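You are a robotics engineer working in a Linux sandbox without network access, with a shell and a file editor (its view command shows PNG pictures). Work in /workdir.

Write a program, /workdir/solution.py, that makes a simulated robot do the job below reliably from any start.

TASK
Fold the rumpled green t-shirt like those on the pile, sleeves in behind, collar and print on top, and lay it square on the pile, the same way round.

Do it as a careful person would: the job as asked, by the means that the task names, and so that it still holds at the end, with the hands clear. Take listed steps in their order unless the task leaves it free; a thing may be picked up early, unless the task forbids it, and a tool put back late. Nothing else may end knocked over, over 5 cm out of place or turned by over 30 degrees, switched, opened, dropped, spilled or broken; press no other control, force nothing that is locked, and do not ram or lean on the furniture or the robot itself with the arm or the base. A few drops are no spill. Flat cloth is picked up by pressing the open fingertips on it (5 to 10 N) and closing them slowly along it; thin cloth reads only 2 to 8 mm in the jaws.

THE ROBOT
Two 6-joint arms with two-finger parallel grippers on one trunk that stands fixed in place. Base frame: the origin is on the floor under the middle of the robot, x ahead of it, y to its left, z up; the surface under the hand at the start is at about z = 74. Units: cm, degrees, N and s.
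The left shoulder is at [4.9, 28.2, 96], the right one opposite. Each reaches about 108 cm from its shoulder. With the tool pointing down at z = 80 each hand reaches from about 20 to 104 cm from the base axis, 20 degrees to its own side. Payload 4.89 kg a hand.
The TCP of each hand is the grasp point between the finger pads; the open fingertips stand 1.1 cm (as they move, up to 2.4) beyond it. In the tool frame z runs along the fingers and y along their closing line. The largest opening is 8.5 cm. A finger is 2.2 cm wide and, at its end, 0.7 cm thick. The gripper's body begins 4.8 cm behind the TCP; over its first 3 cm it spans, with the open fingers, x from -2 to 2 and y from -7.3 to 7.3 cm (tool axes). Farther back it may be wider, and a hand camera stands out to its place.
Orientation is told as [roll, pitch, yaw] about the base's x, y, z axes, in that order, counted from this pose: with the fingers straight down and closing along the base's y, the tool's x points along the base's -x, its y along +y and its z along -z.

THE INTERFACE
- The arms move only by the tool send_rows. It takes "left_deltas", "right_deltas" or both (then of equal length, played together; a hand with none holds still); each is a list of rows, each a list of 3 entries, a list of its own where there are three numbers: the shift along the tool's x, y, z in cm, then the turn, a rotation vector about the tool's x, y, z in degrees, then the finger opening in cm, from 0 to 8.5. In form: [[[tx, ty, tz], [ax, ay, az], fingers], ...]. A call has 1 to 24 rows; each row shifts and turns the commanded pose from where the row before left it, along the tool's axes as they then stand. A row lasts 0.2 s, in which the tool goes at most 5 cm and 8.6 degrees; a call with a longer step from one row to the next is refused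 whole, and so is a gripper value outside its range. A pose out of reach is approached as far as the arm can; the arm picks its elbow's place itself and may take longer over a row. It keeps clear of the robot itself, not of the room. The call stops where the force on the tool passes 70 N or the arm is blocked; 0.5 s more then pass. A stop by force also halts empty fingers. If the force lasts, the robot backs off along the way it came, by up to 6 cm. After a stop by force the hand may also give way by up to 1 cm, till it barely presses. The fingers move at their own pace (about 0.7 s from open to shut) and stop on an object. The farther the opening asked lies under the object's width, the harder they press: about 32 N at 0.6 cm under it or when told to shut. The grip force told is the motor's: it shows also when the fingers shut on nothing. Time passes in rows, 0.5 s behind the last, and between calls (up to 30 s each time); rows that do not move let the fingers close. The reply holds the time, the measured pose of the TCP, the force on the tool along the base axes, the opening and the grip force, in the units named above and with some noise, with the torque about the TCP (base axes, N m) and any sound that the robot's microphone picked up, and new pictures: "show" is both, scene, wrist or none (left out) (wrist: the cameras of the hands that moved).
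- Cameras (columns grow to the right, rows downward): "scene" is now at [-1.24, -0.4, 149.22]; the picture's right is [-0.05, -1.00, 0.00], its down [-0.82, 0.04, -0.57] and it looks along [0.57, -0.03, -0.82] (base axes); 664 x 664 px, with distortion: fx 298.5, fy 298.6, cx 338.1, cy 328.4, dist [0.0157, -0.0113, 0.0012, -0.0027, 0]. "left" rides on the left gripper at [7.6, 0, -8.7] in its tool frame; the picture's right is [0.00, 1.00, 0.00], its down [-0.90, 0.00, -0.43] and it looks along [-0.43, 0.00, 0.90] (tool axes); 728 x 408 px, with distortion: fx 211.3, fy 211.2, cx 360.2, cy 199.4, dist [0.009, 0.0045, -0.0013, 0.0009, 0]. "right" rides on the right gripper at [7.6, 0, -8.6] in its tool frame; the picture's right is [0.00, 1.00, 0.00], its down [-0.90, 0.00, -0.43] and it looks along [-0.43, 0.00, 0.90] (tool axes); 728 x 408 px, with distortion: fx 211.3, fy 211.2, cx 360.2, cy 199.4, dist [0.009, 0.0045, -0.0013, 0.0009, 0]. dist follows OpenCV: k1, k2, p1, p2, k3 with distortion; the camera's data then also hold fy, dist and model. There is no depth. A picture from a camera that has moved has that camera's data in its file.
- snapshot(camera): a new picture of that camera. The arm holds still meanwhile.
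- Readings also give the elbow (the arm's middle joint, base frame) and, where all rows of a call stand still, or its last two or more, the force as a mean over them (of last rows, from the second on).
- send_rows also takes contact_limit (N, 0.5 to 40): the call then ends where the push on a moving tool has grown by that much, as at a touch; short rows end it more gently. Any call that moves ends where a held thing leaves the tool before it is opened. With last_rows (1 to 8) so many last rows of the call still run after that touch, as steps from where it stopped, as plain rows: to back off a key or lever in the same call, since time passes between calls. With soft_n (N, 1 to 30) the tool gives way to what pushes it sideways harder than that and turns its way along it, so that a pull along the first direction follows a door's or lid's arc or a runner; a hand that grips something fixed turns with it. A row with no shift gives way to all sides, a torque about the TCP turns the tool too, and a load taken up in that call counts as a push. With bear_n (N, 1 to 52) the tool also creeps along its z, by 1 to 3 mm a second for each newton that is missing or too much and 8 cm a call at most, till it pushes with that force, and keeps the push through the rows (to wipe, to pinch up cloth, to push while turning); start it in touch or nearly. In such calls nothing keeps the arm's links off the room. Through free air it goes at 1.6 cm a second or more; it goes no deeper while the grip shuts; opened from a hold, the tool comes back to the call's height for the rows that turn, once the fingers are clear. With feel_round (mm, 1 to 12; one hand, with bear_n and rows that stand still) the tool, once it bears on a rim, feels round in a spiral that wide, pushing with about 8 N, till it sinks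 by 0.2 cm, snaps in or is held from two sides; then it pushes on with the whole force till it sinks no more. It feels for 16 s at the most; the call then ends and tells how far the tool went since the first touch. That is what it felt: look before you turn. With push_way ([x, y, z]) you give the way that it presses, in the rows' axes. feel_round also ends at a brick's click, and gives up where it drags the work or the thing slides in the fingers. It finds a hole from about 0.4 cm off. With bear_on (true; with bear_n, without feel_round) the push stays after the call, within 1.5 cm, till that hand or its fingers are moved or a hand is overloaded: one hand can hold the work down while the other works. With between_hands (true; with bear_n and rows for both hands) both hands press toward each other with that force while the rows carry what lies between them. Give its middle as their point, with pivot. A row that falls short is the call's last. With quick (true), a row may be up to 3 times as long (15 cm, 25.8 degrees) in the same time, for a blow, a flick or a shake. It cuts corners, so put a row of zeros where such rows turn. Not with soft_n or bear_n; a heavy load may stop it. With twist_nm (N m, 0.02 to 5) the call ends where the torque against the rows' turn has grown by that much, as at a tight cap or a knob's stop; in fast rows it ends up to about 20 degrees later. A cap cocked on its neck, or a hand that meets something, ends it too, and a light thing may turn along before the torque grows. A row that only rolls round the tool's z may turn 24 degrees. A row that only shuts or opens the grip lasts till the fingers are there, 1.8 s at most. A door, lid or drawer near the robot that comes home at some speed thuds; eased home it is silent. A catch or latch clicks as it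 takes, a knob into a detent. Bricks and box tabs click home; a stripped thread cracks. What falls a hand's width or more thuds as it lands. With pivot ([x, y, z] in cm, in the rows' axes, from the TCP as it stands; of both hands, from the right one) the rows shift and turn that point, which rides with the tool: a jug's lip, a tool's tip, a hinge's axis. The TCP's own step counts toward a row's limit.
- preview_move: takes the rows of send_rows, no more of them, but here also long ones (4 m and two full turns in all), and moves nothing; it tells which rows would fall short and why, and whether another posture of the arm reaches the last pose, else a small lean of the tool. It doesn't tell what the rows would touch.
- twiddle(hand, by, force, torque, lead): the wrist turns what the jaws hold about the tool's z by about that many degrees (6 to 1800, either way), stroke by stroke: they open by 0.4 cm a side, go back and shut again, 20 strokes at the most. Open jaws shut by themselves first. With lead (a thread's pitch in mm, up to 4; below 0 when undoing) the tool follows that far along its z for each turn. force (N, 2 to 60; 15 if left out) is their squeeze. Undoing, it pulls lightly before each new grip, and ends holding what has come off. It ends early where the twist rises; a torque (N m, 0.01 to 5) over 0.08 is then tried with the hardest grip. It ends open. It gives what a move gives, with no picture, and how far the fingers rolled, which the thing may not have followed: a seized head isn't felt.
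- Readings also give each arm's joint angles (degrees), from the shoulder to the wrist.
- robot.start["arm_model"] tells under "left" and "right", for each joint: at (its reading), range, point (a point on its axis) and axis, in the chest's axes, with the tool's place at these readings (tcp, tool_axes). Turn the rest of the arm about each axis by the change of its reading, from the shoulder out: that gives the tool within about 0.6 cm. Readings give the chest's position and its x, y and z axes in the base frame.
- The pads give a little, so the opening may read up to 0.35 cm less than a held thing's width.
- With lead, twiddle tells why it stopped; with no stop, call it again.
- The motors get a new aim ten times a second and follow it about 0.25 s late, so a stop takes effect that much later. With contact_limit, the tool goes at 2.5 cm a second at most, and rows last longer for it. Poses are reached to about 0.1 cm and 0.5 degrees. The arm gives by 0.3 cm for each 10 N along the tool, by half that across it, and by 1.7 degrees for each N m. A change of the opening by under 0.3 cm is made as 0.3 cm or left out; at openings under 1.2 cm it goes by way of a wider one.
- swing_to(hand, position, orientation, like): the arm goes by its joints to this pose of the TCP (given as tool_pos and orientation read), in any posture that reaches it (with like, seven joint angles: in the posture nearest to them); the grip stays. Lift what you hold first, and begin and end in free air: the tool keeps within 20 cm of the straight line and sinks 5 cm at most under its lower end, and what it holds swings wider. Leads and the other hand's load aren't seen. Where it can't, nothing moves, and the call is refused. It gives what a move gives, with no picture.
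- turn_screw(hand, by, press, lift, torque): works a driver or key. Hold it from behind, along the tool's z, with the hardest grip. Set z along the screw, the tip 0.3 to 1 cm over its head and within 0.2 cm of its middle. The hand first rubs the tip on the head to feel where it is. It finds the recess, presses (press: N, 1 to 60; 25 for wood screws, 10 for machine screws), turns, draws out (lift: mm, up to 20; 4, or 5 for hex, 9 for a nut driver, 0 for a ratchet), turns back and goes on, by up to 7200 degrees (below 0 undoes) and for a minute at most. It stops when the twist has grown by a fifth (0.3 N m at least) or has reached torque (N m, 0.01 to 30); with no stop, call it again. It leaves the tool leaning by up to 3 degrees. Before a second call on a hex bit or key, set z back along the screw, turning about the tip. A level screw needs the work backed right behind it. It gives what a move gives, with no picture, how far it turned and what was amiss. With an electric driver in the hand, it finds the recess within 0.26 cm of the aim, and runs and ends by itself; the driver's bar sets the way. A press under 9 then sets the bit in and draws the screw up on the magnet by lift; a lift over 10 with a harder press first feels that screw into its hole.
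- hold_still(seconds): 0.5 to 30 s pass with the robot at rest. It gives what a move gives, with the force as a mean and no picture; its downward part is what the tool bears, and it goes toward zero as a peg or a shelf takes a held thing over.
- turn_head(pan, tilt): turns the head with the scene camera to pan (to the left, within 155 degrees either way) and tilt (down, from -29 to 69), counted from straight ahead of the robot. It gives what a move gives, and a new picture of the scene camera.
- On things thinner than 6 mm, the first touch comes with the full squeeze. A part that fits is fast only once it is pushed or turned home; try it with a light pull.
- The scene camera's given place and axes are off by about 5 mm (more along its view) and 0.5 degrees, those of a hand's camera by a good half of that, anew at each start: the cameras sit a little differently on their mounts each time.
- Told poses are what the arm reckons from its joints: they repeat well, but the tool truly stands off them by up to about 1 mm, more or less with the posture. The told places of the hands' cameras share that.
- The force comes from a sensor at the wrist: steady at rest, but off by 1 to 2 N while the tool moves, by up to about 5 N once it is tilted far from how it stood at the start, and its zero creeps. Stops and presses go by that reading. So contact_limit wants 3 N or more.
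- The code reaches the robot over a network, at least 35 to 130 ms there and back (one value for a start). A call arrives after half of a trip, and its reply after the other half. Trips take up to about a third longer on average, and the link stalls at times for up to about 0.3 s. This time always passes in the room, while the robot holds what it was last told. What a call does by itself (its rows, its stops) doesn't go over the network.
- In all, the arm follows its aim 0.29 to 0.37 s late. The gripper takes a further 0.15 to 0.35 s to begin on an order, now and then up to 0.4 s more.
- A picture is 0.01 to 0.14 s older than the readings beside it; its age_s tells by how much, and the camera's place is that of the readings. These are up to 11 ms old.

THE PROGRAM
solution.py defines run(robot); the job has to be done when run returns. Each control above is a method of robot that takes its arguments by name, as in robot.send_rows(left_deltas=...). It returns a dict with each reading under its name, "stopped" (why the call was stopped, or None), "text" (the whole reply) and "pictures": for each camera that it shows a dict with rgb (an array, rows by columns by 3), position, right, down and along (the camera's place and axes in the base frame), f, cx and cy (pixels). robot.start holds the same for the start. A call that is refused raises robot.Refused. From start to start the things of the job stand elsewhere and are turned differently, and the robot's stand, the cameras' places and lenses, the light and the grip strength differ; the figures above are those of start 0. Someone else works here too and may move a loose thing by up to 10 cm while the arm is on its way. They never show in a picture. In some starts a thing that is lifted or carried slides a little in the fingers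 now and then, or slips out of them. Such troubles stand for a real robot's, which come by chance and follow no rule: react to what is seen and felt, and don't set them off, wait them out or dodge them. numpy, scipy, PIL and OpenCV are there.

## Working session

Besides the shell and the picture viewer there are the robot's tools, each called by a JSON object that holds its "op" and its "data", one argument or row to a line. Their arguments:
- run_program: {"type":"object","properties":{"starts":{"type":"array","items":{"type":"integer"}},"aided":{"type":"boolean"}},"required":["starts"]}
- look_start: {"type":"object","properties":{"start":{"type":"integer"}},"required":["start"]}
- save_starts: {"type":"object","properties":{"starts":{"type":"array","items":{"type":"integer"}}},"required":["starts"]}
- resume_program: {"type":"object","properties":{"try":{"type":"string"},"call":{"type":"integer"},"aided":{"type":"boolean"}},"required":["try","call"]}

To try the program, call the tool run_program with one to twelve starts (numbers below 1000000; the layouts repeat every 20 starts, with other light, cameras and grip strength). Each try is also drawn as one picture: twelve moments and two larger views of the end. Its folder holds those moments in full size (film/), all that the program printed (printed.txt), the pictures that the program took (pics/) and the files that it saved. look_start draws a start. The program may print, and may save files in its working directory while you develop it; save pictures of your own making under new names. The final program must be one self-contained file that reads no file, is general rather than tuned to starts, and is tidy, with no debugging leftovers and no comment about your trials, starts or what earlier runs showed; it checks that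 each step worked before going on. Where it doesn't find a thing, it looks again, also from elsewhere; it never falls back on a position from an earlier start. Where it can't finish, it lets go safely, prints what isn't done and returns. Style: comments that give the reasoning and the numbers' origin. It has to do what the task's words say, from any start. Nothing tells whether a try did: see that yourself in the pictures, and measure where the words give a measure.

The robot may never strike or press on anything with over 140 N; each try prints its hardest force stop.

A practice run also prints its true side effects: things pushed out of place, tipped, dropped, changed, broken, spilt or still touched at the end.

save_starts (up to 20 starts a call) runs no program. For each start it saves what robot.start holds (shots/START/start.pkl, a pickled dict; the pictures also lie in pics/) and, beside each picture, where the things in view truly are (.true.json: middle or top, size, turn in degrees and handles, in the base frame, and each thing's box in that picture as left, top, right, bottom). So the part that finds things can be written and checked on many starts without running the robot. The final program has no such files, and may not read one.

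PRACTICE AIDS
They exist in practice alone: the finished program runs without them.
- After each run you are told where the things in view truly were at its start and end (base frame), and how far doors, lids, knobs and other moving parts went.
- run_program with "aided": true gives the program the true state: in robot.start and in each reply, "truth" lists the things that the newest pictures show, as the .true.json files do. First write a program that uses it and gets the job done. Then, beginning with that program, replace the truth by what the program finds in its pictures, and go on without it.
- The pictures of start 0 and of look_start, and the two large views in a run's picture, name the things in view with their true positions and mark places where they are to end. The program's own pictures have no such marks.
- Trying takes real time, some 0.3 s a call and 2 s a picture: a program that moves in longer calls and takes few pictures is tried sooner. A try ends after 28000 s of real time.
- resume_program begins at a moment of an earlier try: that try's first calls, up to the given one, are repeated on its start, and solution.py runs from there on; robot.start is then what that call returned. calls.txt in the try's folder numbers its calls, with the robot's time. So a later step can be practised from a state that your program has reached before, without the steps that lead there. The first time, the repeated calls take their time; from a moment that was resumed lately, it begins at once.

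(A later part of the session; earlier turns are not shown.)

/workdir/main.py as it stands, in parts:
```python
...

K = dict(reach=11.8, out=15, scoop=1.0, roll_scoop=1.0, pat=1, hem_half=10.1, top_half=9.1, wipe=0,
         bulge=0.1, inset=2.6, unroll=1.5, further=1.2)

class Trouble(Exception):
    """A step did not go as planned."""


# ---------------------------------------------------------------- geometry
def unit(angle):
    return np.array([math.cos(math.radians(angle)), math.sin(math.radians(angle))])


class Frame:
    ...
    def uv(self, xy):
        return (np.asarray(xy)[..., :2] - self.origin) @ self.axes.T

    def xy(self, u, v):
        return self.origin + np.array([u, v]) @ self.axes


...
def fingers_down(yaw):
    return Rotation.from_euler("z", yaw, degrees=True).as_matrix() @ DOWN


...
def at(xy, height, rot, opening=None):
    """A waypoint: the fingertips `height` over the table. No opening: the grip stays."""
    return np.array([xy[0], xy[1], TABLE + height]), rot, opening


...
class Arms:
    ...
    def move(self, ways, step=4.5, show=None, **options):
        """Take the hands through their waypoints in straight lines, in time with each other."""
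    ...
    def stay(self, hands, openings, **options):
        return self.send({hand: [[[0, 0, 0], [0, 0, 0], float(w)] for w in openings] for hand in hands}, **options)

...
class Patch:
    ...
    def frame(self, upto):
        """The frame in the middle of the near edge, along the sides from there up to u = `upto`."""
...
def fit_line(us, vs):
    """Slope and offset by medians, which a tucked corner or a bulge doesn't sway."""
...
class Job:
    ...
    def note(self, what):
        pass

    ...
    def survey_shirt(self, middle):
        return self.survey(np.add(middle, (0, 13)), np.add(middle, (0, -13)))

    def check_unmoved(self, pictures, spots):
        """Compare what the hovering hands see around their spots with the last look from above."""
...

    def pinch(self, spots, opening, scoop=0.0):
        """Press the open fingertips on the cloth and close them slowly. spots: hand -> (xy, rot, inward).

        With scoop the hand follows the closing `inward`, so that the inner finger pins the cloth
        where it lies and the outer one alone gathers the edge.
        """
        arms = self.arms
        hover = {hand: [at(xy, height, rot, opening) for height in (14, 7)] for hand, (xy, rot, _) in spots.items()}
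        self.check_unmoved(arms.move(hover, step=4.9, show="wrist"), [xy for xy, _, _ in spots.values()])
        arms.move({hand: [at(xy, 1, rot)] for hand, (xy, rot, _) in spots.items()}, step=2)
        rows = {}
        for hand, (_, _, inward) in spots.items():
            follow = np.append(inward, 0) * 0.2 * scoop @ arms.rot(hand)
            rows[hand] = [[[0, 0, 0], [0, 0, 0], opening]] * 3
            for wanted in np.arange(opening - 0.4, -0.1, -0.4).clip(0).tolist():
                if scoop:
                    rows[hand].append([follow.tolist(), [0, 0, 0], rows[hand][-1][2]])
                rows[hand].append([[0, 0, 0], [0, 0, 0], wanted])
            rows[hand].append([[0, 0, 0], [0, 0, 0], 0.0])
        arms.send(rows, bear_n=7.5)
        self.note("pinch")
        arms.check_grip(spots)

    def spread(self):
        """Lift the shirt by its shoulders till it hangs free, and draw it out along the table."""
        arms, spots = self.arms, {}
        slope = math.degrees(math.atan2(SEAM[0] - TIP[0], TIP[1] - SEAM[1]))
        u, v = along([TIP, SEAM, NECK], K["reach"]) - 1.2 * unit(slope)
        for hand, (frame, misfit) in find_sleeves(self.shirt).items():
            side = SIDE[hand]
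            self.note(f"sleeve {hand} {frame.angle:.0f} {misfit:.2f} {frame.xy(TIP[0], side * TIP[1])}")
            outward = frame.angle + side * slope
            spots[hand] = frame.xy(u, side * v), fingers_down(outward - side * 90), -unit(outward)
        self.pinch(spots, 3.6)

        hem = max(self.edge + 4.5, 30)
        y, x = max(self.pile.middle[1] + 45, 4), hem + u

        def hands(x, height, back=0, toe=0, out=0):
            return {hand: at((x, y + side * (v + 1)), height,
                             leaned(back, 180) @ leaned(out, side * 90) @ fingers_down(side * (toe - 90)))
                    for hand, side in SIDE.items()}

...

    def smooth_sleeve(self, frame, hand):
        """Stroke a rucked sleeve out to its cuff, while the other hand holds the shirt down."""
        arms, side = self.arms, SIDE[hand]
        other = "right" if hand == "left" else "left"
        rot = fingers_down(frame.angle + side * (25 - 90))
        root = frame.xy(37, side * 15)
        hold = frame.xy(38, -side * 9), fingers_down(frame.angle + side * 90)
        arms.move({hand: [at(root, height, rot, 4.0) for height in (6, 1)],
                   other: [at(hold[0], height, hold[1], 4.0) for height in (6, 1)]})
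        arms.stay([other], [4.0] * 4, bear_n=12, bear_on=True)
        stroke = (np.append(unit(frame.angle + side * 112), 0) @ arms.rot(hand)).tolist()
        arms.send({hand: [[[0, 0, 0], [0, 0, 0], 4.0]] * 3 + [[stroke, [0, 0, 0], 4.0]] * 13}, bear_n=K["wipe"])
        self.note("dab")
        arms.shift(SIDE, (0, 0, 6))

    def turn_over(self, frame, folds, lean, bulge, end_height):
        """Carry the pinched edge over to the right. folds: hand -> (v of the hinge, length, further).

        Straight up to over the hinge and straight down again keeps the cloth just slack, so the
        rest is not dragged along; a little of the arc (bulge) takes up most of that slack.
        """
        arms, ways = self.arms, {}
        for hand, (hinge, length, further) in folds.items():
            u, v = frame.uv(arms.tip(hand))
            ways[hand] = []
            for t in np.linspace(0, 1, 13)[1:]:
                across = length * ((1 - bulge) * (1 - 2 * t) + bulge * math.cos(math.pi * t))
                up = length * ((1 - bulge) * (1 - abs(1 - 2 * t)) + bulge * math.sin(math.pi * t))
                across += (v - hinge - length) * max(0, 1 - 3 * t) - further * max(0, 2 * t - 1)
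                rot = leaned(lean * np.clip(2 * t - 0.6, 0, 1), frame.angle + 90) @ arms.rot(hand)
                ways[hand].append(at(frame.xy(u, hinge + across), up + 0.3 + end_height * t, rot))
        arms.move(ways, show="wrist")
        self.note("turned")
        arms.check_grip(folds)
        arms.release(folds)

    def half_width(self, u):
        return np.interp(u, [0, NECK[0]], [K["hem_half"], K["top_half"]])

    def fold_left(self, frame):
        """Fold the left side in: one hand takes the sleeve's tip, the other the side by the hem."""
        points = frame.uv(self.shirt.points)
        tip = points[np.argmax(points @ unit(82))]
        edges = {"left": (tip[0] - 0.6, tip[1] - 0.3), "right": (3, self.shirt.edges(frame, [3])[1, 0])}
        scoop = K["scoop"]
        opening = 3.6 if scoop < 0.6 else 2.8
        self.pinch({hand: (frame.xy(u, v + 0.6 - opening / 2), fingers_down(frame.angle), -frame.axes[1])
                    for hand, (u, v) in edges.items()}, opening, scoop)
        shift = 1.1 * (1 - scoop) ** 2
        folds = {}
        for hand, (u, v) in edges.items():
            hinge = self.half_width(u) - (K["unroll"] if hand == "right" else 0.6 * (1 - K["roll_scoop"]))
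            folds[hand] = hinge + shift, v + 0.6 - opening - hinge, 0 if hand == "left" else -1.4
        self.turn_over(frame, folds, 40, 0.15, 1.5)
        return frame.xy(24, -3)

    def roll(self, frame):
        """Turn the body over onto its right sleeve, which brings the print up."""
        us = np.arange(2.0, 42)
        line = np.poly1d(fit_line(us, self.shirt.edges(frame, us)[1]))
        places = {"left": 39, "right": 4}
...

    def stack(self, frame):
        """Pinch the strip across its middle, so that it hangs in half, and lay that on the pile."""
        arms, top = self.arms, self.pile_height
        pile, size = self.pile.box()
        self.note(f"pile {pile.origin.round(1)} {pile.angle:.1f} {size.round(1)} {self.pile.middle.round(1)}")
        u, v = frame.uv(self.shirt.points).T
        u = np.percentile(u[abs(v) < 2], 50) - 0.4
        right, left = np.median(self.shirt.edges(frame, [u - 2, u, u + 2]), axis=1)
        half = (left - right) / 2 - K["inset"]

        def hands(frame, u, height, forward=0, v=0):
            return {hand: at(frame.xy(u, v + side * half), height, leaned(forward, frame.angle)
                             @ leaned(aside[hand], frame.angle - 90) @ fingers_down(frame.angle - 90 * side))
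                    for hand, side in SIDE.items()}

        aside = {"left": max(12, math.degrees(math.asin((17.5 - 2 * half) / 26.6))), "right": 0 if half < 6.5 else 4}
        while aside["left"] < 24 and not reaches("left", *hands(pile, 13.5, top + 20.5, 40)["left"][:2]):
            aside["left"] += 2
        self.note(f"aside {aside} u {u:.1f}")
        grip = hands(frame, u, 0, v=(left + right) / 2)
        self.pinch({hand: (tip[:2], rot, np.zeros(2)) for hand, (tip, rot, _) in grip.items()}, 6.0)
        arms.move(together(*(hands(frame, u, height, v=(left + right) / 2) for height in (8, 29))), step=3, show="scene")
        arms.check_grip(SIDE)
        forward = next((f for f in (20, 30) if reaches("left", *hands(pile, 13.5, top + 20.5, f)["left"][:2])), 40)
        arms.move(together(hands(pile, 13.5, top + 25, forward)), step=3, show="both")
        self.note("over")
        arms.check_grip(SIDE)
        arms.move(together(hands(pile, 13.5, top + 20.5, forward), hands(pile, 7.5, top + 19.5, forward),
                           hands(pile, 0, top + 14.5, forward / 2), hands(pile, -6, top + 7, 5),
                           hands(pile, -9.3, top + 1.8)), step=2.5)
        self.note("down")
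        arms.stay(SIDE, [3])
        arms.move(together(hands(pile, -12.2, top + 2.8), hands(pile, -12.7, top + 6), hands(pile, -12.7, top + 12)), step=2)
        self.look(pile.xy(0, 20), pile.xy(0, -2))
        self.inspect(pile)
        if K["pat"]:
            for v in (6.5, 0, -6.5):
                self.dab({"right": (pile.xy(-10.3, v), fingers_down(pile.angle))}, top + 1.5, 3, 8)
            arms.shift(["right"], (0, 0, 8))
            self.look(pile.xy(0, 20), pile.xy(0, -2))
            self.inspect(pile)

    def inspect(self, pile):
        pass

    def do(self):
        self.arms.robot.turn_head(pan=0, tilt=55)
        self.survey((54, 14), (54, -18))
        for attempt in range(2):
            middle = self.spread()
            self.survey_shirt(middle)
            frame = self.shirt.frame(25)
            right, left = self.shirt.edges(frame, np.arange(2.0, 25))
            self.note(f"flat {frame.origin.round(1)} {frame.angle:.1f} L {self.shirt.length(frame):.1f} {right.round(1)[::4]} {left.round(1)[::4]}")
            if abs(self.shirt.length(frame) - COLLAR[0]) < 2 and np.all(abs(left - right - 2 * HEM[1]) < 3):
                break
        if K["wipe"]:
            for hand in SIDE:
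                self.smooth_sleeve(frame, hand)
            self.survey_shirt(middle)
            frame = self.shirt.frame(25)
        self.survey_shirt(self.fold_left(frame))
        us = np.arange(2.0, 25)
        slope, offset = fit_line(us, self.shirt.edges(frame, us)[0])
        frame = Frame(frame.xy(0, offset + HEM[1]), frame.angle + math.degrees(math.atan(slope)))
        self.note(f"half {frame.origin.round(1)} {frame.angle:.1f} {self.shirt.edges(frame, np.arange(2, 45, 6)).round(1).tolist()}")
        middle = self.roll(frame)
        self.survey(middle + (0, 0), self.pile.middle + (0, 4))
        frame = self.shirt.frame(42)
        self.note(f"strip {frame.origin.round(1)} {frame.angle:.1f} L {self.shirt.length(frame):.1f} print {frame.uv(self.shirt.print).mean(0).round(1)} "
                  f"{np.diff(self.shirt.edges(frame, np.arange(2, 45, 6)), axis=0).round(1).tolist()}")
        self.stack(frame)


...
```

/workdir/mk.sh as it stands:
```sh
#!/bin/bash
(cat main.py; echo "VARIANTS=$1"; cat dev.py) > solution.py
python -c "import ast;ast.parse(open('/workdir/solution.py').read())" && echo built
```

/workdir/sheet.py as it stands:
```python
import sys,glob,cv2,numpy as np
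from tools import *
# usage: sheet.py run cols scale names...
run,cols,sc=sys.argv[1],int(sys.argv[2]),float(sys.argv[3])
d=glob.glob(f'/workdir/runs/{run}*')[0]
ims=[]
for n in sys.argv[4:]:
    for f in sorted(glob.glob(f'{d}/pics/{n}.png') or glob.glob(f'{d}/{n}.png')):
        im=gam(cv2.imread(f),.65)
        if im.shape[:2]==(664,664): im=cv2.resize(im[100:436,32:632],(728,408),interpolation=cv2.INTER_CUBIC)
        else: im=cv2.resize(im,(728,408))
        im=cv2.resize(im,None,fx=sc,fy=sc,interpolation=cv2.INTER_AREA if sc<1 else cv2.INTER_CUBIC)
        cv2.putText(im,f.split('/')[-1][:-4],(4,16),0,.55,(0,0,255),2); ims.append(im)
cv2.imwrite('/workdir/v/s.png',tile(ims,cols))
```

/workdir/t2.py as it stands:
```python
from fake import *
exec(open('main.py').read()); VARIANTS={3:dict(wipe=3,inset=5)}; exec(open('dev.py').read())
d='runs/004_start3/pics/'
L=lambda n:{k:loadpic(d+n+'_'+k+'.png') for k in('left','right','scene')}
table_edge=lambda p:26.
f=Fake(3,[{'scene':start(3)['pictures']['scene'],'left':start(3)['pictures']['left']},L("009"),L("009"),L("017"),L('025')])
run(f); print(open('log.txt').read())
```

View /workdir/v/a.png

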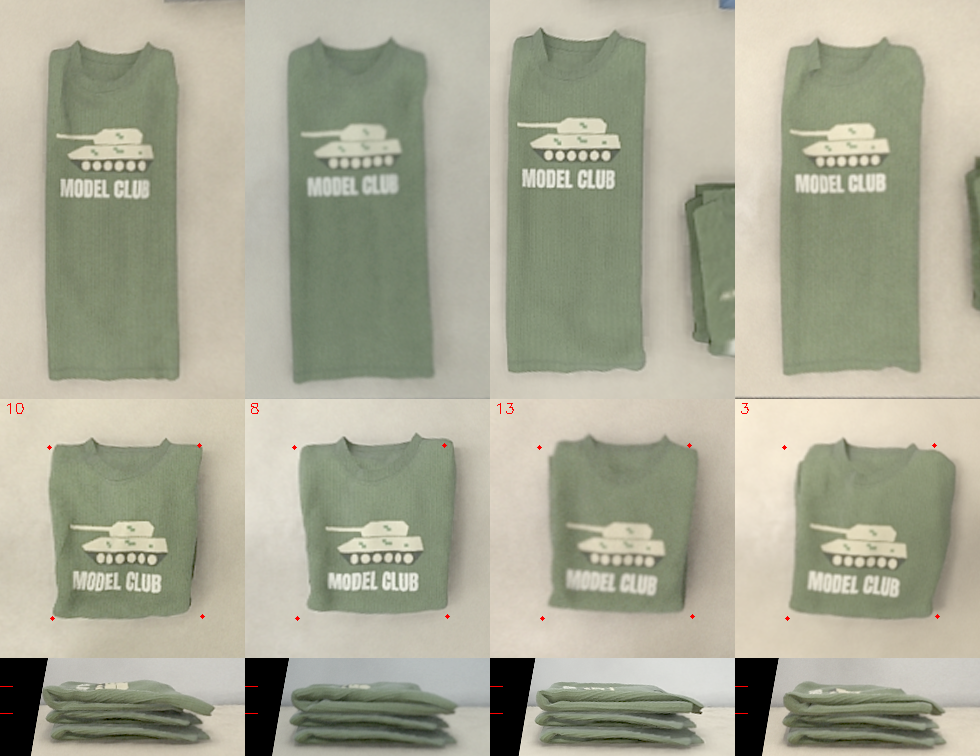

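```bash
cd /workdir && python - <<'E'
s=open('main.py').read()
def rep(a,b,n=1):
    global s
    assert s.count(a)>=1,a
    s=s.replace(a,b)
def between(a,b,new):
    global s
    i=s.index(a); j=s.index(b,i); s=s[:i]+new+s[j:]
between('K = dict(','\n\n\nclass Trouble','''K = dict(reach=11.8, out=15, inset=5.0)''')
between('    def pinch(self','        arms = self.arms\n        hover','''    def pinch(self, spots, opening):
        """Press the open fingertips on the cloth and close them slowly. spots: hand -> (xy, rot)."""
''')
between('        hover = {hand','        self.note("pinch")','''        hover = {hand: [at(xy, height, rot, opening) for height in (14, 7)] for hand, (xy, rot) in spots.items()}
        self.check_unmoved(arms.move(hover, step=4.9, show="wrist"), [xy for xy, _ in spots.values()])
        arms.move({hand: [at(xy, 1, rot)] for hand, (xy, rot) in spots.items()}, step=2)
        arms.stay(spots, [opening] * 3 + list(np.arange(opening - 0.4, 0.1, -0.4)) + [0, 0], bear_n=7.5)
''')
rep('fingers_down(outward - side * 90), -unit(outward)','fingers_down(outward - side * 90)')
rep('for hand, (xy, rot, _) in spots.items()},','for hand, (xy, rot) in spots.items()},')
between('    def smooth_sleeve(','    def turn_over(','')
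between('    def half_width(','    def stack(','''    def fold_left(self, frame):
        """Fold the left side in: one hand takes the sleeve's tip, the other the side by the hem."""
        points = frame.uv(self.shirt.points)
        tip = points[np.argmax(points @ unit(82))]
        edges = {"left": (tip[0] - 0.6, tip[1] - 0.3), "right": (3, self.shirt.edges(frame, [3])[1, 0])}
        self.pinch({hand: (frame.xy(u, v - 1.2), fingers_down(frame.angle)) for hand, (u, v) in edges.items()}, 3.6)
        self.turn_over(frame, {"left": (9.6, edges["left"][1] - 3 - 9.6, 1.0),
                               "right": (9.2 + 1.1, edges["right"][1] - 3 - 9.2, 0.5)}, 40, 0.15, 1.5)
        return frame.xy(24, -3)

    def roll(self, frame):
        """Turn the body over onto its right sleeve, which brings the print up."""
        us = np.arange(2.0, 42)
        line = np.poly1d(fit_line(us, self.shirt.edges(frame, us)[1]))
        self.pinch({hand: (frame.xy(u, line(u) - 1.2), fingers_down(frame.angle))
                    for hand, u in (("left", 39), ("right", 4))}, 3.6)
        self.turn_over(frame, {"left": (-9.6, line(39) - 3 + 9.6, 0), "right": (-10.2, line(4) - 3 + 10.2, 2.2)},
                       20, 0.1, 2)
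        return frame.xy(24, -19)

''')
rep('u = np.percentile(u[abs(v) < 2], 50) - 0.4','u = np.median(u[abs(v) < 2]) + 0.3')
rep('(tip[:2], rot, np.zeros(2))','(tip[:2], rot)')
rep('hands(pile, -9.3, top + 1.8)','hands(pile, -9.7, top + 1.8)')
rep('hands(pile, -12.2, top + 2.8), hands(pile, -12.7, top + 6), hands(pile, -12.7, top + 12)','hands(pile, -12.6, top + 2.8), hands(pile, -13.1, top + 6), hands(pile, -13.1, top + 12)')
between('        if K["pat"]:','\n    def inspect','')
between('        if K["wipe"]:','        self.survey_shirt(self.fold_left','')
rep('"right": 0 if half < 6.5 else 4}','"right": 0}')
open('main.py','w').write(s)
E
sed -i 's/VARIANTS={3.*}}/VARIANTS={}/; s/L("009"),L("009"),/L("009"),/' t2.py; python t2.py > t2.out; grep -v '^[0-9]' t2.out | cut -c1-200 | tail -17; ./mk.sh "{}"
```

```text
[30s/1] pinch l [72.4, 33.1, 0.9] w0.4/0.1 F0.0 r [39.2, 23.8, 0.9] w0.4/0.1 F0.0
[33s/1] turned l [73.1, 3.5, 1.8] w0.4/0.1 F0.0 r [39.4, 12.1, 1.8] w0.4/0.1 F0.0
[38s/1] look
[38s/2] half [36.5  8.8] -0.6 [[-17.4, -17.4, -17.3, -17.4, -17.2, -24.5, -24.5, -13.6], [10.0, 10.0, 10.1, 10.2, 10.4, 10.3, 10.6, 12.0]]
[41s/2] changed 0.0
[46s/2] pinch l [75.6, 17.8, 0.9] w0.4/0.1 F0.0 r [40.6, 17.6, 0.9] w0.4/0.1 F0.0
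[49s/2] turned l [75.2, -18.3, 2.3] w0.4/0.1 F0.0 r [40.2, -20.8, 2.3] w0.4/0.1 F0.0
[54s/2] look
[54s/2] strip [ 36.6 -10.8] -0.5 L 49.1 print [30.2  0.9] [[20.8, 20.6, 20.6, 20.4, 20.6, 20.6, 20.8, 20.8]]
[54s/2] pile [ 48.1 -42.6] 0.0 [23.8 21.6] [ 48.2 -42.5]
[54s/2] aside {'left': 15.064659326507352, 'right': 0} u 24.1
[56s/3] changed 0.0
[62s/3] pinch l [60.7, -5.8, 0.5] w0.4/0.1 F0.0 r [60.6, -16.2, 0.5] w0.4/0.1 F0.0
[67s/3] over l [61.6, -37.3, 29.1] w0.4/0.1 F0.0 r [61.6, -47.9, 29.1] w0.4/0.1 F0.0
[71s/3] down l [38.4, -37.3, 5.9] w0.4/0.1 F0.0 r [38.4, -47.9, 5.9] w0.4/0.1 F0.0
[75s/3] look

built
```

{"op": "run_program", "data": {
  "starts": [21,24,29,32,35,36,38,39,40,42,45,51]
}}

```text
start 21: the program ran to its end; ended at 120 s after 35 calls; force stops 0; side effects: none; picture: runs/011_start21/film.png
truly, at the start (base frame, cm): green t-shirt middle [54.4, 8.7, 74.9], its own corners (two of the hem, then the upper outer ends) [[45.6, 0.3, 74.2], [31.9, 17.5, 74.3], [66.8, 33.5, 74.2], [52.4, -12.2, 74.1]], the middle of its top edge [74.1, 5.4, 74.2], 68% lying open; folded green t-shirt middle [48.4, -37.8, 77.1], turned -89.0 degrees; folded green t-shirt middle [49.2, -37.3, 75.0], turned -91.0 degrees; box of size stickers middle [91.4, 41.5, 75.7], turned -97.0 degrees; box of collar cards middle [91.4, -20.5, 76.5], turned -87.0 degrees; box of swing tags middle [91.4, 54.5, 76.2], turned -86.0 degrees
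truly, at the end (base frame, cm): green t-shirt middle [48.1, -38.0, 79.5], its own corners (two of the hem, then the upper outer ends) [[57.9, -34.8, 79.8], [59.5, -42.1, 78.8], [52.8, -36.1, 80.4], [54.8, -39.5, 79.4]], the middle of its top edge [60.4, -39.6, 78.2], 27% lying open; folded green t-shirt middle [48.4, -37.8, 77.1], turned -89.0 degrees; folded green t-shirt middle [49.2, -37.3, 75.0], turned -91.0 degrees

start 24: the program ran to its end; ended at 115 s after 35 calls; force stops 0; side effects: none; picture: runs/011_start24/film.png
truly, at the start (base frame, cm): green t-shirt middle [51.3, 4.6, 74.9], its own corners (two of the hem, then the upper outer ends) [[40.4, -0.8, 74.2], [32.6, 19.7, 74.3], [70.6, 24.4, 74.2], [43.1, -14.8, 74.1]], the middle of its top edge [69.0, -4.6, 74.2], 68% lying open; folded green t-shirt middle [48.4, -37.8, 77.1], turned -89.0 degrees; folded green t-shirt middle [49.2, -37.3, 75.0], turned -91.0 degrees
truly, at the end (base frame, cm): green t-shirt middle [47.7, -38.3, 79.5], its own corners (two of the hem, then the upper outer ends) [[59.3, -35.9, 79.1], [58.2, -42.3, 79.8], [53.8, -39.9, 80.6], [53.1, -37.5, 78.8]], the middle of its top edge [59.9, -38.4, 78.9], 28% lying open; folded green t-shirt middle [48.4, -37.8, 77.1], turned -89.0 degrees; folded green t-shirt middle [49.2, -37.3, 75.0], turned -91.0 degrees

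start 29: the program ran to its end; ended at 121 s after 35 calls; force stops 0; side effects: none; picture: runs/011_start29/film.png
truly, at the start (base frame, cm): green t-shirt middle [54.0, 7.1, 74.9], its own corners (two of the hem, then the upper outer ends) [[42.9, 2.1, 74.2], [35.9, 22.9, 74.3], [74.1, 26.1, 74.2], [45.0, -11.9, 74.1]], the middle of its top edge [71.3, -2.8, 74.2], 68% lying open; box of collar cards middle [91.4, -20.5, 76.5], turned -87.0 degrees; folded green t-shirt middle [48.4, -37.8, 77.1], turned -89.0 degrees; folded green t-shirt middle [49.2, -37.3, 75.0], turned -91.0 degrees; box of shirt bags middle [91.4, -43.5, 76.0], turned -92.0 degrees; box of size stickers middle [91.4, 41.5, 75.7], turned -97.0 degrees
truly, at the end (base frame, cm): green t-shirt middle [48.2, -38.7, 79.4], its own corners (two of the hem, then the upper outer ends) [[60.0, -35.4, 79.2], [59.1, -43.8, 79.2], [53.7, -39.0, 80.3], [54.5, -38.2, 78.7]], the middle of its top edge [60.2, -38.1, 79.0], 27% lying open; folded green t-shirt middle [48.4, -37.8, 77.1], turned -89.0 degrees; folded green t-shirt middle [49.2, -37.3, 75.0], turned -91.0 degrees

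start 32: the program ran to its end; ended at 116 s after 35 calls; force stops 0; side effects: none; picture: runs/011_start32/film.png
truly, at the start (base frame, cm): green t-shirt middle [55.3, -5.5, 74.9], its own corners (two of the hem, then the upper outer ends) [[46.0, -13.3, 74.2], [33.5, 4.8, 74.3], [69.3, 18.5, 74.2], [52.0, -26.2, 74.1]], the middle of its top edge [74.7, -10.1, 74.2], 69% lying open; folded green t-shirt middle [48.4, -42.8, 77.1], turned -89.0 degrees; folded green t-shirt middle [49.2, -42.3, 75.0], turned -91.0 degrees; box of collar cards middle [91.4, -25.5, 76.5], turned -87.0 degrees; box of shirt bags middle [91.4, -48.5, 76.0], turned -92.0 degrees; box of size stickers middle [91.4, 36.5, 75.7], turned -97.0 degrees
truly, at the end (base frame, cm): green t-shirt middle [48.3, -42.8, 79.4], its own corners (two of the hem, then the upper outer ends) [[60.1, -39.3, 78.8], [59.9, -46.9, 79.1], [52.1, -42.4, 81.1], [51.5, -42.1, 79.0]], the middle of its top edge [60.3, -42.7, 78.4], 27% lying open; folded green t-shirt middle [48.4, -42.8, 77.1], turned -89.0 degrees; folded green t-shirt middle [49.2, -42.3, 75.0], turned -91.0 degrees

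start 35: the program ran to its end; ended at 119 s after 35 calls; force stops 0; side effects: none; picture: runs/011_start35/film.png
truly, at the start (base frame, cm): green t-shirt middle [53.0, 3.4, 74.9], its own corners (two of the hem, then the upper outer ends) [[41.3, 0.2, 74.2], [37.5, 21.8, 74.3], [75.8, 19.2, 74.2], [41.3, -14.0, 74.1]], the middle of its top edge [68.7, -9.0, 74.2], 68% lying open; folded green t-shirt middle [48.4, -37.8, 77.1], turned -89.0 degrees; folded green t-shirt middle [49.2, -37.3, 75.0], turned -91.0 degrees
truly, at the end (base frame, cm): green t-shirt middle [48.2, -39.0, 79.4], its own corners (two of the hem, then the upper outer ends) [[59.8, -34.9, 79.3], [58.9, -45.9, 79.1], [54.0, -38.6, 80.1], [53.4, -41.9, 78.6]], the middle of its top edge [60.4, -38.7, 78.2], 28% lying open; folded green t-shirt middle [48.4, -37.8, 77.1], turned -89.0 degrees; folded green t-shirt middle [49.2, -37.3, 75.0], turned -91.0 degrees

start 36: the program ran to its end; ended at 114 s after 35 calls; force stops 0; side effects: none; picture: runs/011_start36/film.png
truly, at the start (base frame, cm): green t-shirt middle [55.8, -2.5, 74.9], its own corners (two of the hem, then the upper outer ends) [[45.9, -9.5, 74.2], [34.9, 9.5, 74.3], [71.8, 20.2, 74.3], [50.7, -22.9, 74.1]], the middle of its top edge [74.7, -8.8, 74.2], 68% lying open; folded green t-shirt middle [48.4, -37.8, 77.1], turned -89.0 degrees; folded green t-shirt middle [49.2, -37.3, 75.0], turned -91.0 degrees; box of size stickers middle [91.4, 41.5, 75.7], turned -97.0 degrees; box of collar cards middle [91.4, -20.5, 76.5], turned -87.0 degrees
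truly, at the end (base frame, cm): green t-shirt middle [48.4, -38.0, 79.2], its own corners (two of the hem, then the upper outer ends) [[60.1, -35.5, 79.5], [59.9, -44.2, 79.2], [54.4, -40.2, 79.3], [54.0, -36.5, 78.6]], the middle of its top edge [60.7, -35.3, 79.7], 29% lying open; folded green t-shirt middle [48.4, -37.8, 77.1], turned -89.0 degrees; folded green t-shirt middle [49.2, -37.3, 75.0], turned -91.0 degrees

start 38: the program ran to its end; ended at 122 s after 35 calls; force stops 0; side effects: none; picture: runs/011_start38/film.png
truly, at the start (base frame, cm): green t-shirt middle [52.5, -0.3, 74.9], its own corners (two of the hem, then the upper outer ends) [[41.0, -4.0, 74.2], [36.2, 17.4, 74.3], [74.5, 16.6, 74.3], [41.6, -18.2, 74.1]], the middle of its top edge [68.8, -11.9, 74.2], 68% lying open; folded green t-shirt middle [48.4, -42.8, 77.1], turned -89.0 degrees; folded green t-shirt middle [49.2, -42.3, 75.0], turned -91.0 degrees; box of collar cards middle [91.4, -25.5, 76.5], turned -87.0 degrees
truly, at the end (base frame, cm): green t-shirt middle [48.1, -43.6, 79.4], its own corners (two of the hem, then the upper outer ends) [[60.2, -40.8, 79.2], [59.8, -49.7, 79.4], [53.7, -41.8, 80.0], [51.6, -44.8, 78.9]], the middle of its top edge [60.2, -43.7, 79.3], 27% lying open; folded green t-shirt middle [48.4, -42.8, 77.1], turned -89.0 degrees; folded green t-shirt middle [49.2, -42.3, 75.0], turned -91.0 degrees

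start 39: the program ran to its end; ended at 105 s after 28 calls; force stops 1, the hardest at 70 N; side effects: club tee is still touched; picture: runs/011_start39/film.png
truly, at the start (base frame, cm): green t-shirt middle [57.3, 1.4, 74.9], its own corners (two of the hem, then the upper outer ends) [[45.6, -1.6, 74.2], [42.2, 20.1, 74.3], [80.4, 16.7, 74.2], [45.3, -15.8, 74.1]], the middle of its top edge [72.8, -11.3, 74.2], 68% lying open; folded green t-shirt middle [53.4, -42.8, 77.1], turned -89.0 degrees; folded green t-shirt middle [54.2, -42.3, 75.0], turned -91.0 degrees; box of size stickers middle [96.4, 36.5, 75.7], turned -97.0 degrees; box of collar cards middle [96.4, -25.5, 76.5], turned -87.0 degrees
truly, at the end (base frame, cm): green t-shirt middle [57.1, -9.7, 92.8], its own corners (two of the hem, then the upper outer ends) [[54.8, -7.4, 79.7], [53.6, -15.5, 82.2], [62.0, -9.4, 88.3], [55.4, -14.7, 84.3]], the middle of its top edge [65.4, -7.7, 83.2], 11% lying open; folded green t-shirt middle [53.4, -42.8, 77.1], turned -89.0 degrees; folded green t-shirt middle [54.2, -42.3, 75.0], turned -91.0 degrees
ath>.Trouble: stopped in row 10 (right hand): the force on the tool passed its limit at 70 N (the readings are from after the stop) (hand on the other arm); the commanded pose is now the measured one

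start 40: the program ran to its end; ended at 122 s after 35 calls; force stops 0; side effects: none; picture: runs/011_start40/film.png
truly, at the start (base frame, cm): green t-shirt middle [45.2, -1.3, 74.9], its own corners (two of the hem, then the upper outer ends) [[35.3, -8.3, 74.2], [24.3, 10.7, 74.3], [61.2, 21.4, 74.2], [40.1, -21.7, 74.1]], the middle of its top edge [64.1, -7.5, 74.2], 69% lying open; folded green t-shirt middle [43.4, -37.8, 77.1], turned -89.0 degrees; folded green t-shirt middle [44.2, -37.3, 75.0], turned -91.0 degrees; box of collar cards middle [86.4, -20.5, 76.5], turned -87.0 degrees
truly, at the end (base frame, cm): green t-shirt middle [43.3, -38.4, 79.4], its own corners (two of the hem, then the upper outer ends) [[54.4, -36.6, 79.0], [54.8, -42.6, 78.9], [49.1, -36.0, 79.6], [50.0, -40.3, 78.7]], the middle of its top edge [55.3, -39.1, 78.7], 27% lying open; folded green t-shirt middle [43.4, -37.8, 77.1], turned -89.0 degrees; folded green t-shirt middle [44.2, -37.3, 75.0], turned -91.0 degrees

start 42: the program ran to its end; ended at 75 s after 27 calls; force stops 0; side effects: club tee is still touched; picture: runs/011_start42/film.png
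truly, at the start (base frame, cm): green t-shirt middle [55.3, -0.3, 74.9], its own corners (two of the hem, then the upper outer ends) [[45.6, -7.6, 74.2], [34.2, 11.1, 74.3], [70.7, 22.8, 74.2], [50.9, -20.8, 74.1]], the middle of its top edge [74.5, -6.0, 74.2], 68% lying open; folded green t-shirt middle [48.4, -42.8, 77.1], turned -89.0 degrees; folded green t-shirt middle [49.2, -42.3, 75.0], turned -91.0 degrees
truly, at the end (base frame, cm): green t-shirt middle [54.7, -16.1, 74.7], its own corners (two of the hem, then the upper outer ends) [[29.4, -14.4, 74.2], [30.5, -22.4, 74.1], [67.4, -13.6, 74.7], [69.2, -19.1, 74.2]], the middle of its top edge [75.7, -14.7, 74.2], 51% lying open; folded green t-shirt middle [49.2, -42.3, 75.0], turned -91.0 degrees; folded green t-shirt middle [48.4, -42.8, 77.1], turned -89.0 degrees; box of collar cards middle [91.4, -25.5, 76.5], turned -87.0 degrees

  File "solution.py", line 121, in send
    raise Trouble(reply["stopped"])
<run_path>.Trouble: stopped in row 5 (left hand): the held thing left the tool; the commanded pose is now the measured one

start 45: the program ran to its end; ended at 109 s after 32 calls; force stops 0; side effects: none; picture: runs/011_start45/film.png
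truly, at the start (base frame, cm): green t-shirt middle [43.0, -4.2, 74.9], its own corners (two of the hem, then the upper outer ends) [[32.8, -10.7, 74.2], [22.8, 8.8, 74.3], [60.1, 17.7, 74.2], [37.1, -24.3, 74.1]], the middle of its top edge [61.7, -11.3, 74.2], 68% lying open; folded green t-shirt middle [43.4, -47.8, 77.1], turned -89.0 degrees; folded green t-shirt middle [44.2, -47.3, 75.0], turned -91.0 degrees; box of shirt bags middle [86.4, -53.5, 76.0], turned -92.0 degrees; box of collar cards middle [86.4, -30.5, 76.5], turned -87.0 degrees
truly, at the end (base frame, cm): green t-shirt middle [42.8, -48.0, 79.4], its own corners (two of the hem, then the upper outer ends) [[53.5, -45.8, 79.3], [52.6, -54.9, 80.1], [48.5, -46.1, 80.5], [49.4, -46.9, 78.8]], the middle of its top edge [55.1, -48.2, 78.2], 28% lying open; folded green t-shirt middle [43.4, -47.8, 77.1], turned -89.0 degrees; folded green t-shirt middle [44.2, -47.3, 75.0], turned -91.0 degrees
1
left_joint angles: [62.8, 51.6, 0.0, 60.0, 128.1, 82.0, -25.9]
left_elbow: [20.6, 12.1, 122.4]
left hand out of reach, approached as far as the arm can: row 5 (row 5: the arm would meet the other a

start 51: the program ran to its end; ended at 122 s after 35 calls; force stops 0; side effects: none; picture: runs/011_start51/film.png
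truly, at the start (base frame, cm): green t-shirt middle [66.0, -5.3, 74.9], its own corners (two of the hem, then the upper outer ends) [[59.2, -15.4, 74.2], [42.2, -1.5, 74.3], [72.9, 21.5, 74.2], [68.5, -26.2, 74.1]], the middle of its top edge [86.0, -4.4, 74.2], 69% lying open; folded green t-shirt middle [58.4, -47.8, 77.1], turned -89.0 degrees; folded green t-shirt middle [59.2, -47.3, 75.0], turned -91.0 degrees
truly, at the end (base frame, cm): green t-shirt middle [58.2, -48.9, 79.1], its own corners (two of the hem, then the upper outer ends) [[68.2, -45.9, 79.6], [68.1, -55.0, 79.2], [65.1, -51.5, 78.9], [63.5, -47.8, 79.0]], the middle of its top edge [70.8, -48.1, 77.8], 31% lying open; folded green t-shirt middle [58.4, -47.8, 77.1], turned -89.0 degrees; folded green t-shirt middle [59.2, -47.3, 75.0], turned -91.0 degrees
```

```bash
cd /workdir; python fin2.py 011 21,24,29,32,35 4; cp v/a.png v/b.png; python fin2.py 011 36,38,40,51,45 -1;  for i in 39 42 45; do echo "== $i"; cat runs/011_start$i/log.txt | cut -c1-260 | grep -v '^  ' | grep -v ^left_ | grep -v ^right_ | tail -9; done
```

```text
== 39
[85s/553] look
[85s/554] strip [ 33.2 -13.4] 3.6 L 48.6 print [26.2 -1.5] [[14.8, 16.9, 15.6, 13.2, 11.0, 17.7, 17.1, 11.0]]
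[85s/554] pile [ 53.9 -43.1] 0.0 [22.2 20.2] [ 54.  -43.2]
[85s/554] aside {'left': 35.07681376802178, 'right': 0} u 23.3
[88s/559] changed 12.44
[102s/771] pinch l [56.2, -7.9, 1.3] w0.68/10.9 F-0.4 r [56.5, -11.0, 0.9] w0.79/14.5 F8.5

<run_path>.Trouble: stopped in row 10 (right hand): the force on the tool passed its limit at 70 N (the readings are from after the stop) (hand on the other arm); the commanded pose is now the measured one

== 42
[62s/356] turned l [69.3, -22.8, 1.9] w0.39/45.3 F0.5 r [34.5, -25.8, 1.8] w0.32/44.9 F0.0
[68s/387] look
[68s/387] strip [ 28.7 -17.3] 3.4 L 48.3 print [30.9  0.2] [[21.3, 20.9, 20.5, 20.3, 19.9, 19.7, 19.7, 19.2]]
[68s/387] pile [ 48.7 -43.1] 0.0 [22.6 20.6] [ 48.8 -43.1]
[68s/387] aside {'left': 16.242424941207368, 'right': 0} u 24.1
[71s/392] changed 5.12
n.py", line 488, in stack
<run_path>.Trouble: stopped in row 5 (left hand): the held thing left the tool; the commanded pose is now the measured one

== 45
[81s/506] aside {'left': 18.176324974759254, 'right': 0} u 23.5
[84s/511] changed 5.12
[96s/643] pinch l [51.6, -10.5, 0.7] w0.8/16.0 F7.8 r [51.6, -19.4, 0.4] w0.84/16.5 F7.4
[102s/727] over l [56.9, -43.0, 29.0] w0.76/14.3 F-1.2 r [57.2, -52.2, 29.1] w0.72/12.6 F0.6
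[106s/789] down l [34.1, -43.1, 5.8] w0.76/14.6 F1.4 r [33.9, -52.3, 5.9] w0.72/12.1 F1.0
, in do
<run_path>.Trouble: the left hand fell short: time_s: 109.3
left hand out of reach, approached as far as the arm can: row 5 (row 5: the arm would meet the other a
```

View /workdir/v/b.png

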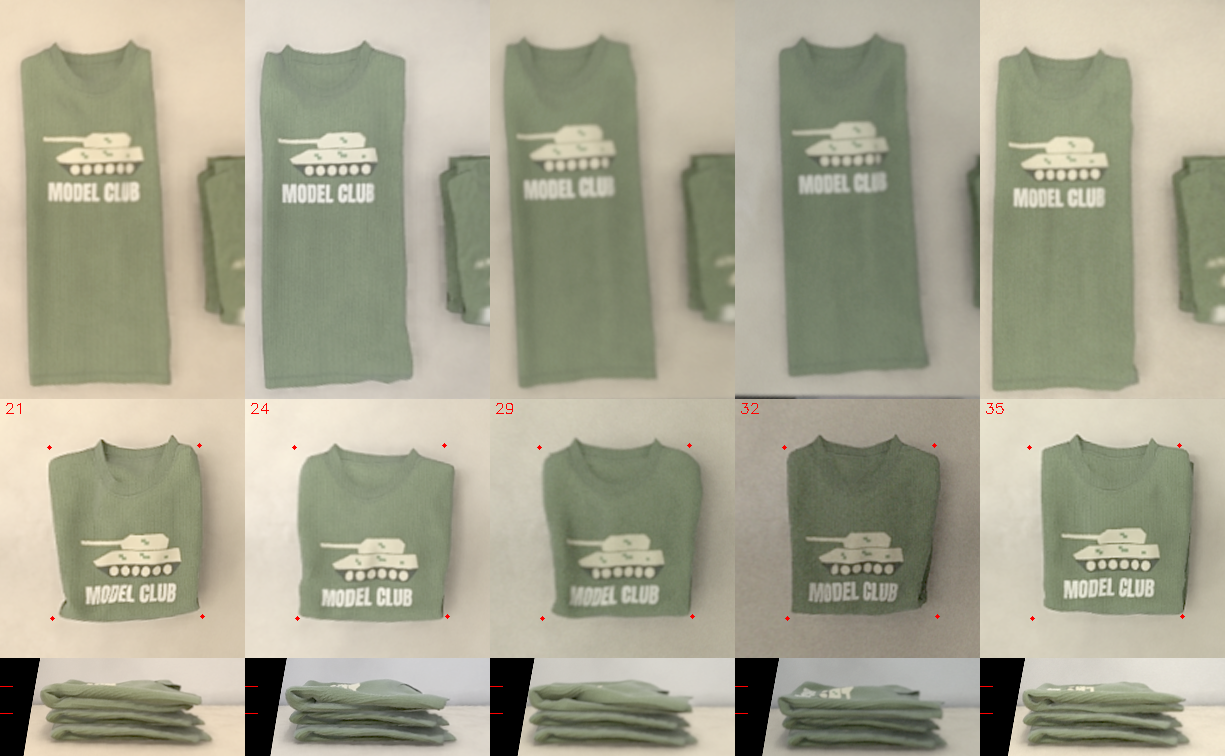

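View /workdir/v/a.png

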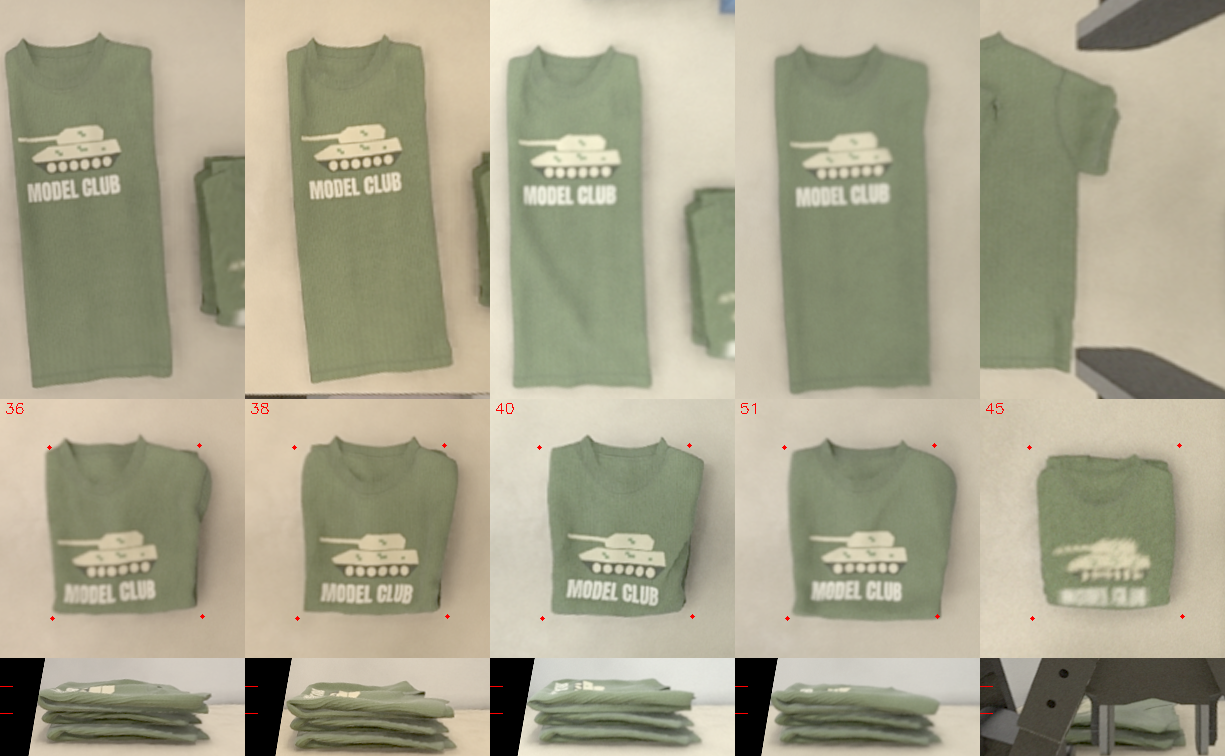

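```bash
cd /workdir && cat runs/011_start39/log.txt | cut -c1-200 | head -22; ls runs/011_start39/pics | grep png | tr '\n' ' '; python sheet.py 011_start39 3 0.7 '01[7-9]_[lr]*' '02[0-9]_[lr]*' '03[0-2]_*'
```

```text
layout 7 None
[4s/9] look
[4s/9] sleeve left -34 0.21 [79.97330213 17.22790848]
[4s/9] sleeve right -66 0.24 [ 44.9659477  -15.95158323]
[9s/15] changed 4.76
[19s/106] pinch l [78.0, 5.5, 0.3] w0.49/4.0 F7.0 r [56.9, -15.8, 0.2] w0.29/5.7 F6.7
[24s/148] hang l [23.0, 21.4, 46.2] w0.29/25.9 F-0.8 r [23.2, -12.9, 46.7] w0.23/5.1 F-0.9
[29s/188] laid l [76.1, 21.1, 1.0] w0.29/25.9 F-0.5 r [76.2, -12.9, 1.2] w0.23/5.0 F-1.0
[36s/209] look
[36s/210] flat [34.9  5.3] -1.3 L 47.0 [-17.3 -17.4 -17.3 -17.4 -17.3 -17.2] [17.3 17.4 17.3 17.4 17.3 17.2]
[40s/216] changed 3.96
[52s/303] pinch l [72.8, 26.6, 0.4] w0.29/6.5 F7.7 r [38.3, 21.3, 0.2] w0.49/4.0 F6.9
[55s/333] turned l [72.2, 2.4, 1.4] w0.29/6.4 F-1.2 r [38.1, 9.9, 1.5] w0.43/2.9 F1.0
[61s/376] look
[61s/377] half [34.9  6.3] -2.8 [[-17.2, -17.3, -17.4, -17.3, -17.2, -23.3, -22.1, -13.7], [5.4, 6.1, 6.4, 5.5, 4.4, 8.5, 7.0, 4.1]]
[65s/382] changed 4.32
[76s/489] pinch l [74.3, 10.1, 0.5] w0.36/9.7 F7.6 r [39.2, 10.6, 0.4] w0.65/6.6 F7.2
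[79s/523] turned l [72.9, -18.8, 1.9] w0.29/6.9 F-0.3 r [37.6, -19.2, 1.9] w0.49/26.2 F0.6
[85s/553] look
[85s/554] strip [ 33.2 -13.4] 3.6 L 48.6 print [26.2 -1.5] [[14.8, 16.9, 15.6, 13.2, 11.0, 17.7, 17.1, 11.0]]
[85s/554] pile [ 53.9 -43.1] 0.0 [22.2 20.2] [ 54.  -43.2]
[85s/554] aside {'left': 35.07681376802178, 'right': 0} u 23.3
000_left.png 000_right.png 000_scene.png 001_scene.png 002_left.png 002_right.png 002_scene.png 003_left.png 003_right.png 008_scene.png 009_left.png 009_right.png 009_scene.png 012_left.png 012_right.png 012_scene.png 013_left.png 013_right.png 018_left.png 018_right.png 022_left.png 022_right.png 022_scene.png 023_left.png 023_right.png 028_left.png 028_right.png 032_left.png 032_right.png 032_scene.png 033_left.png 033_right.png 037_scene.png 
```

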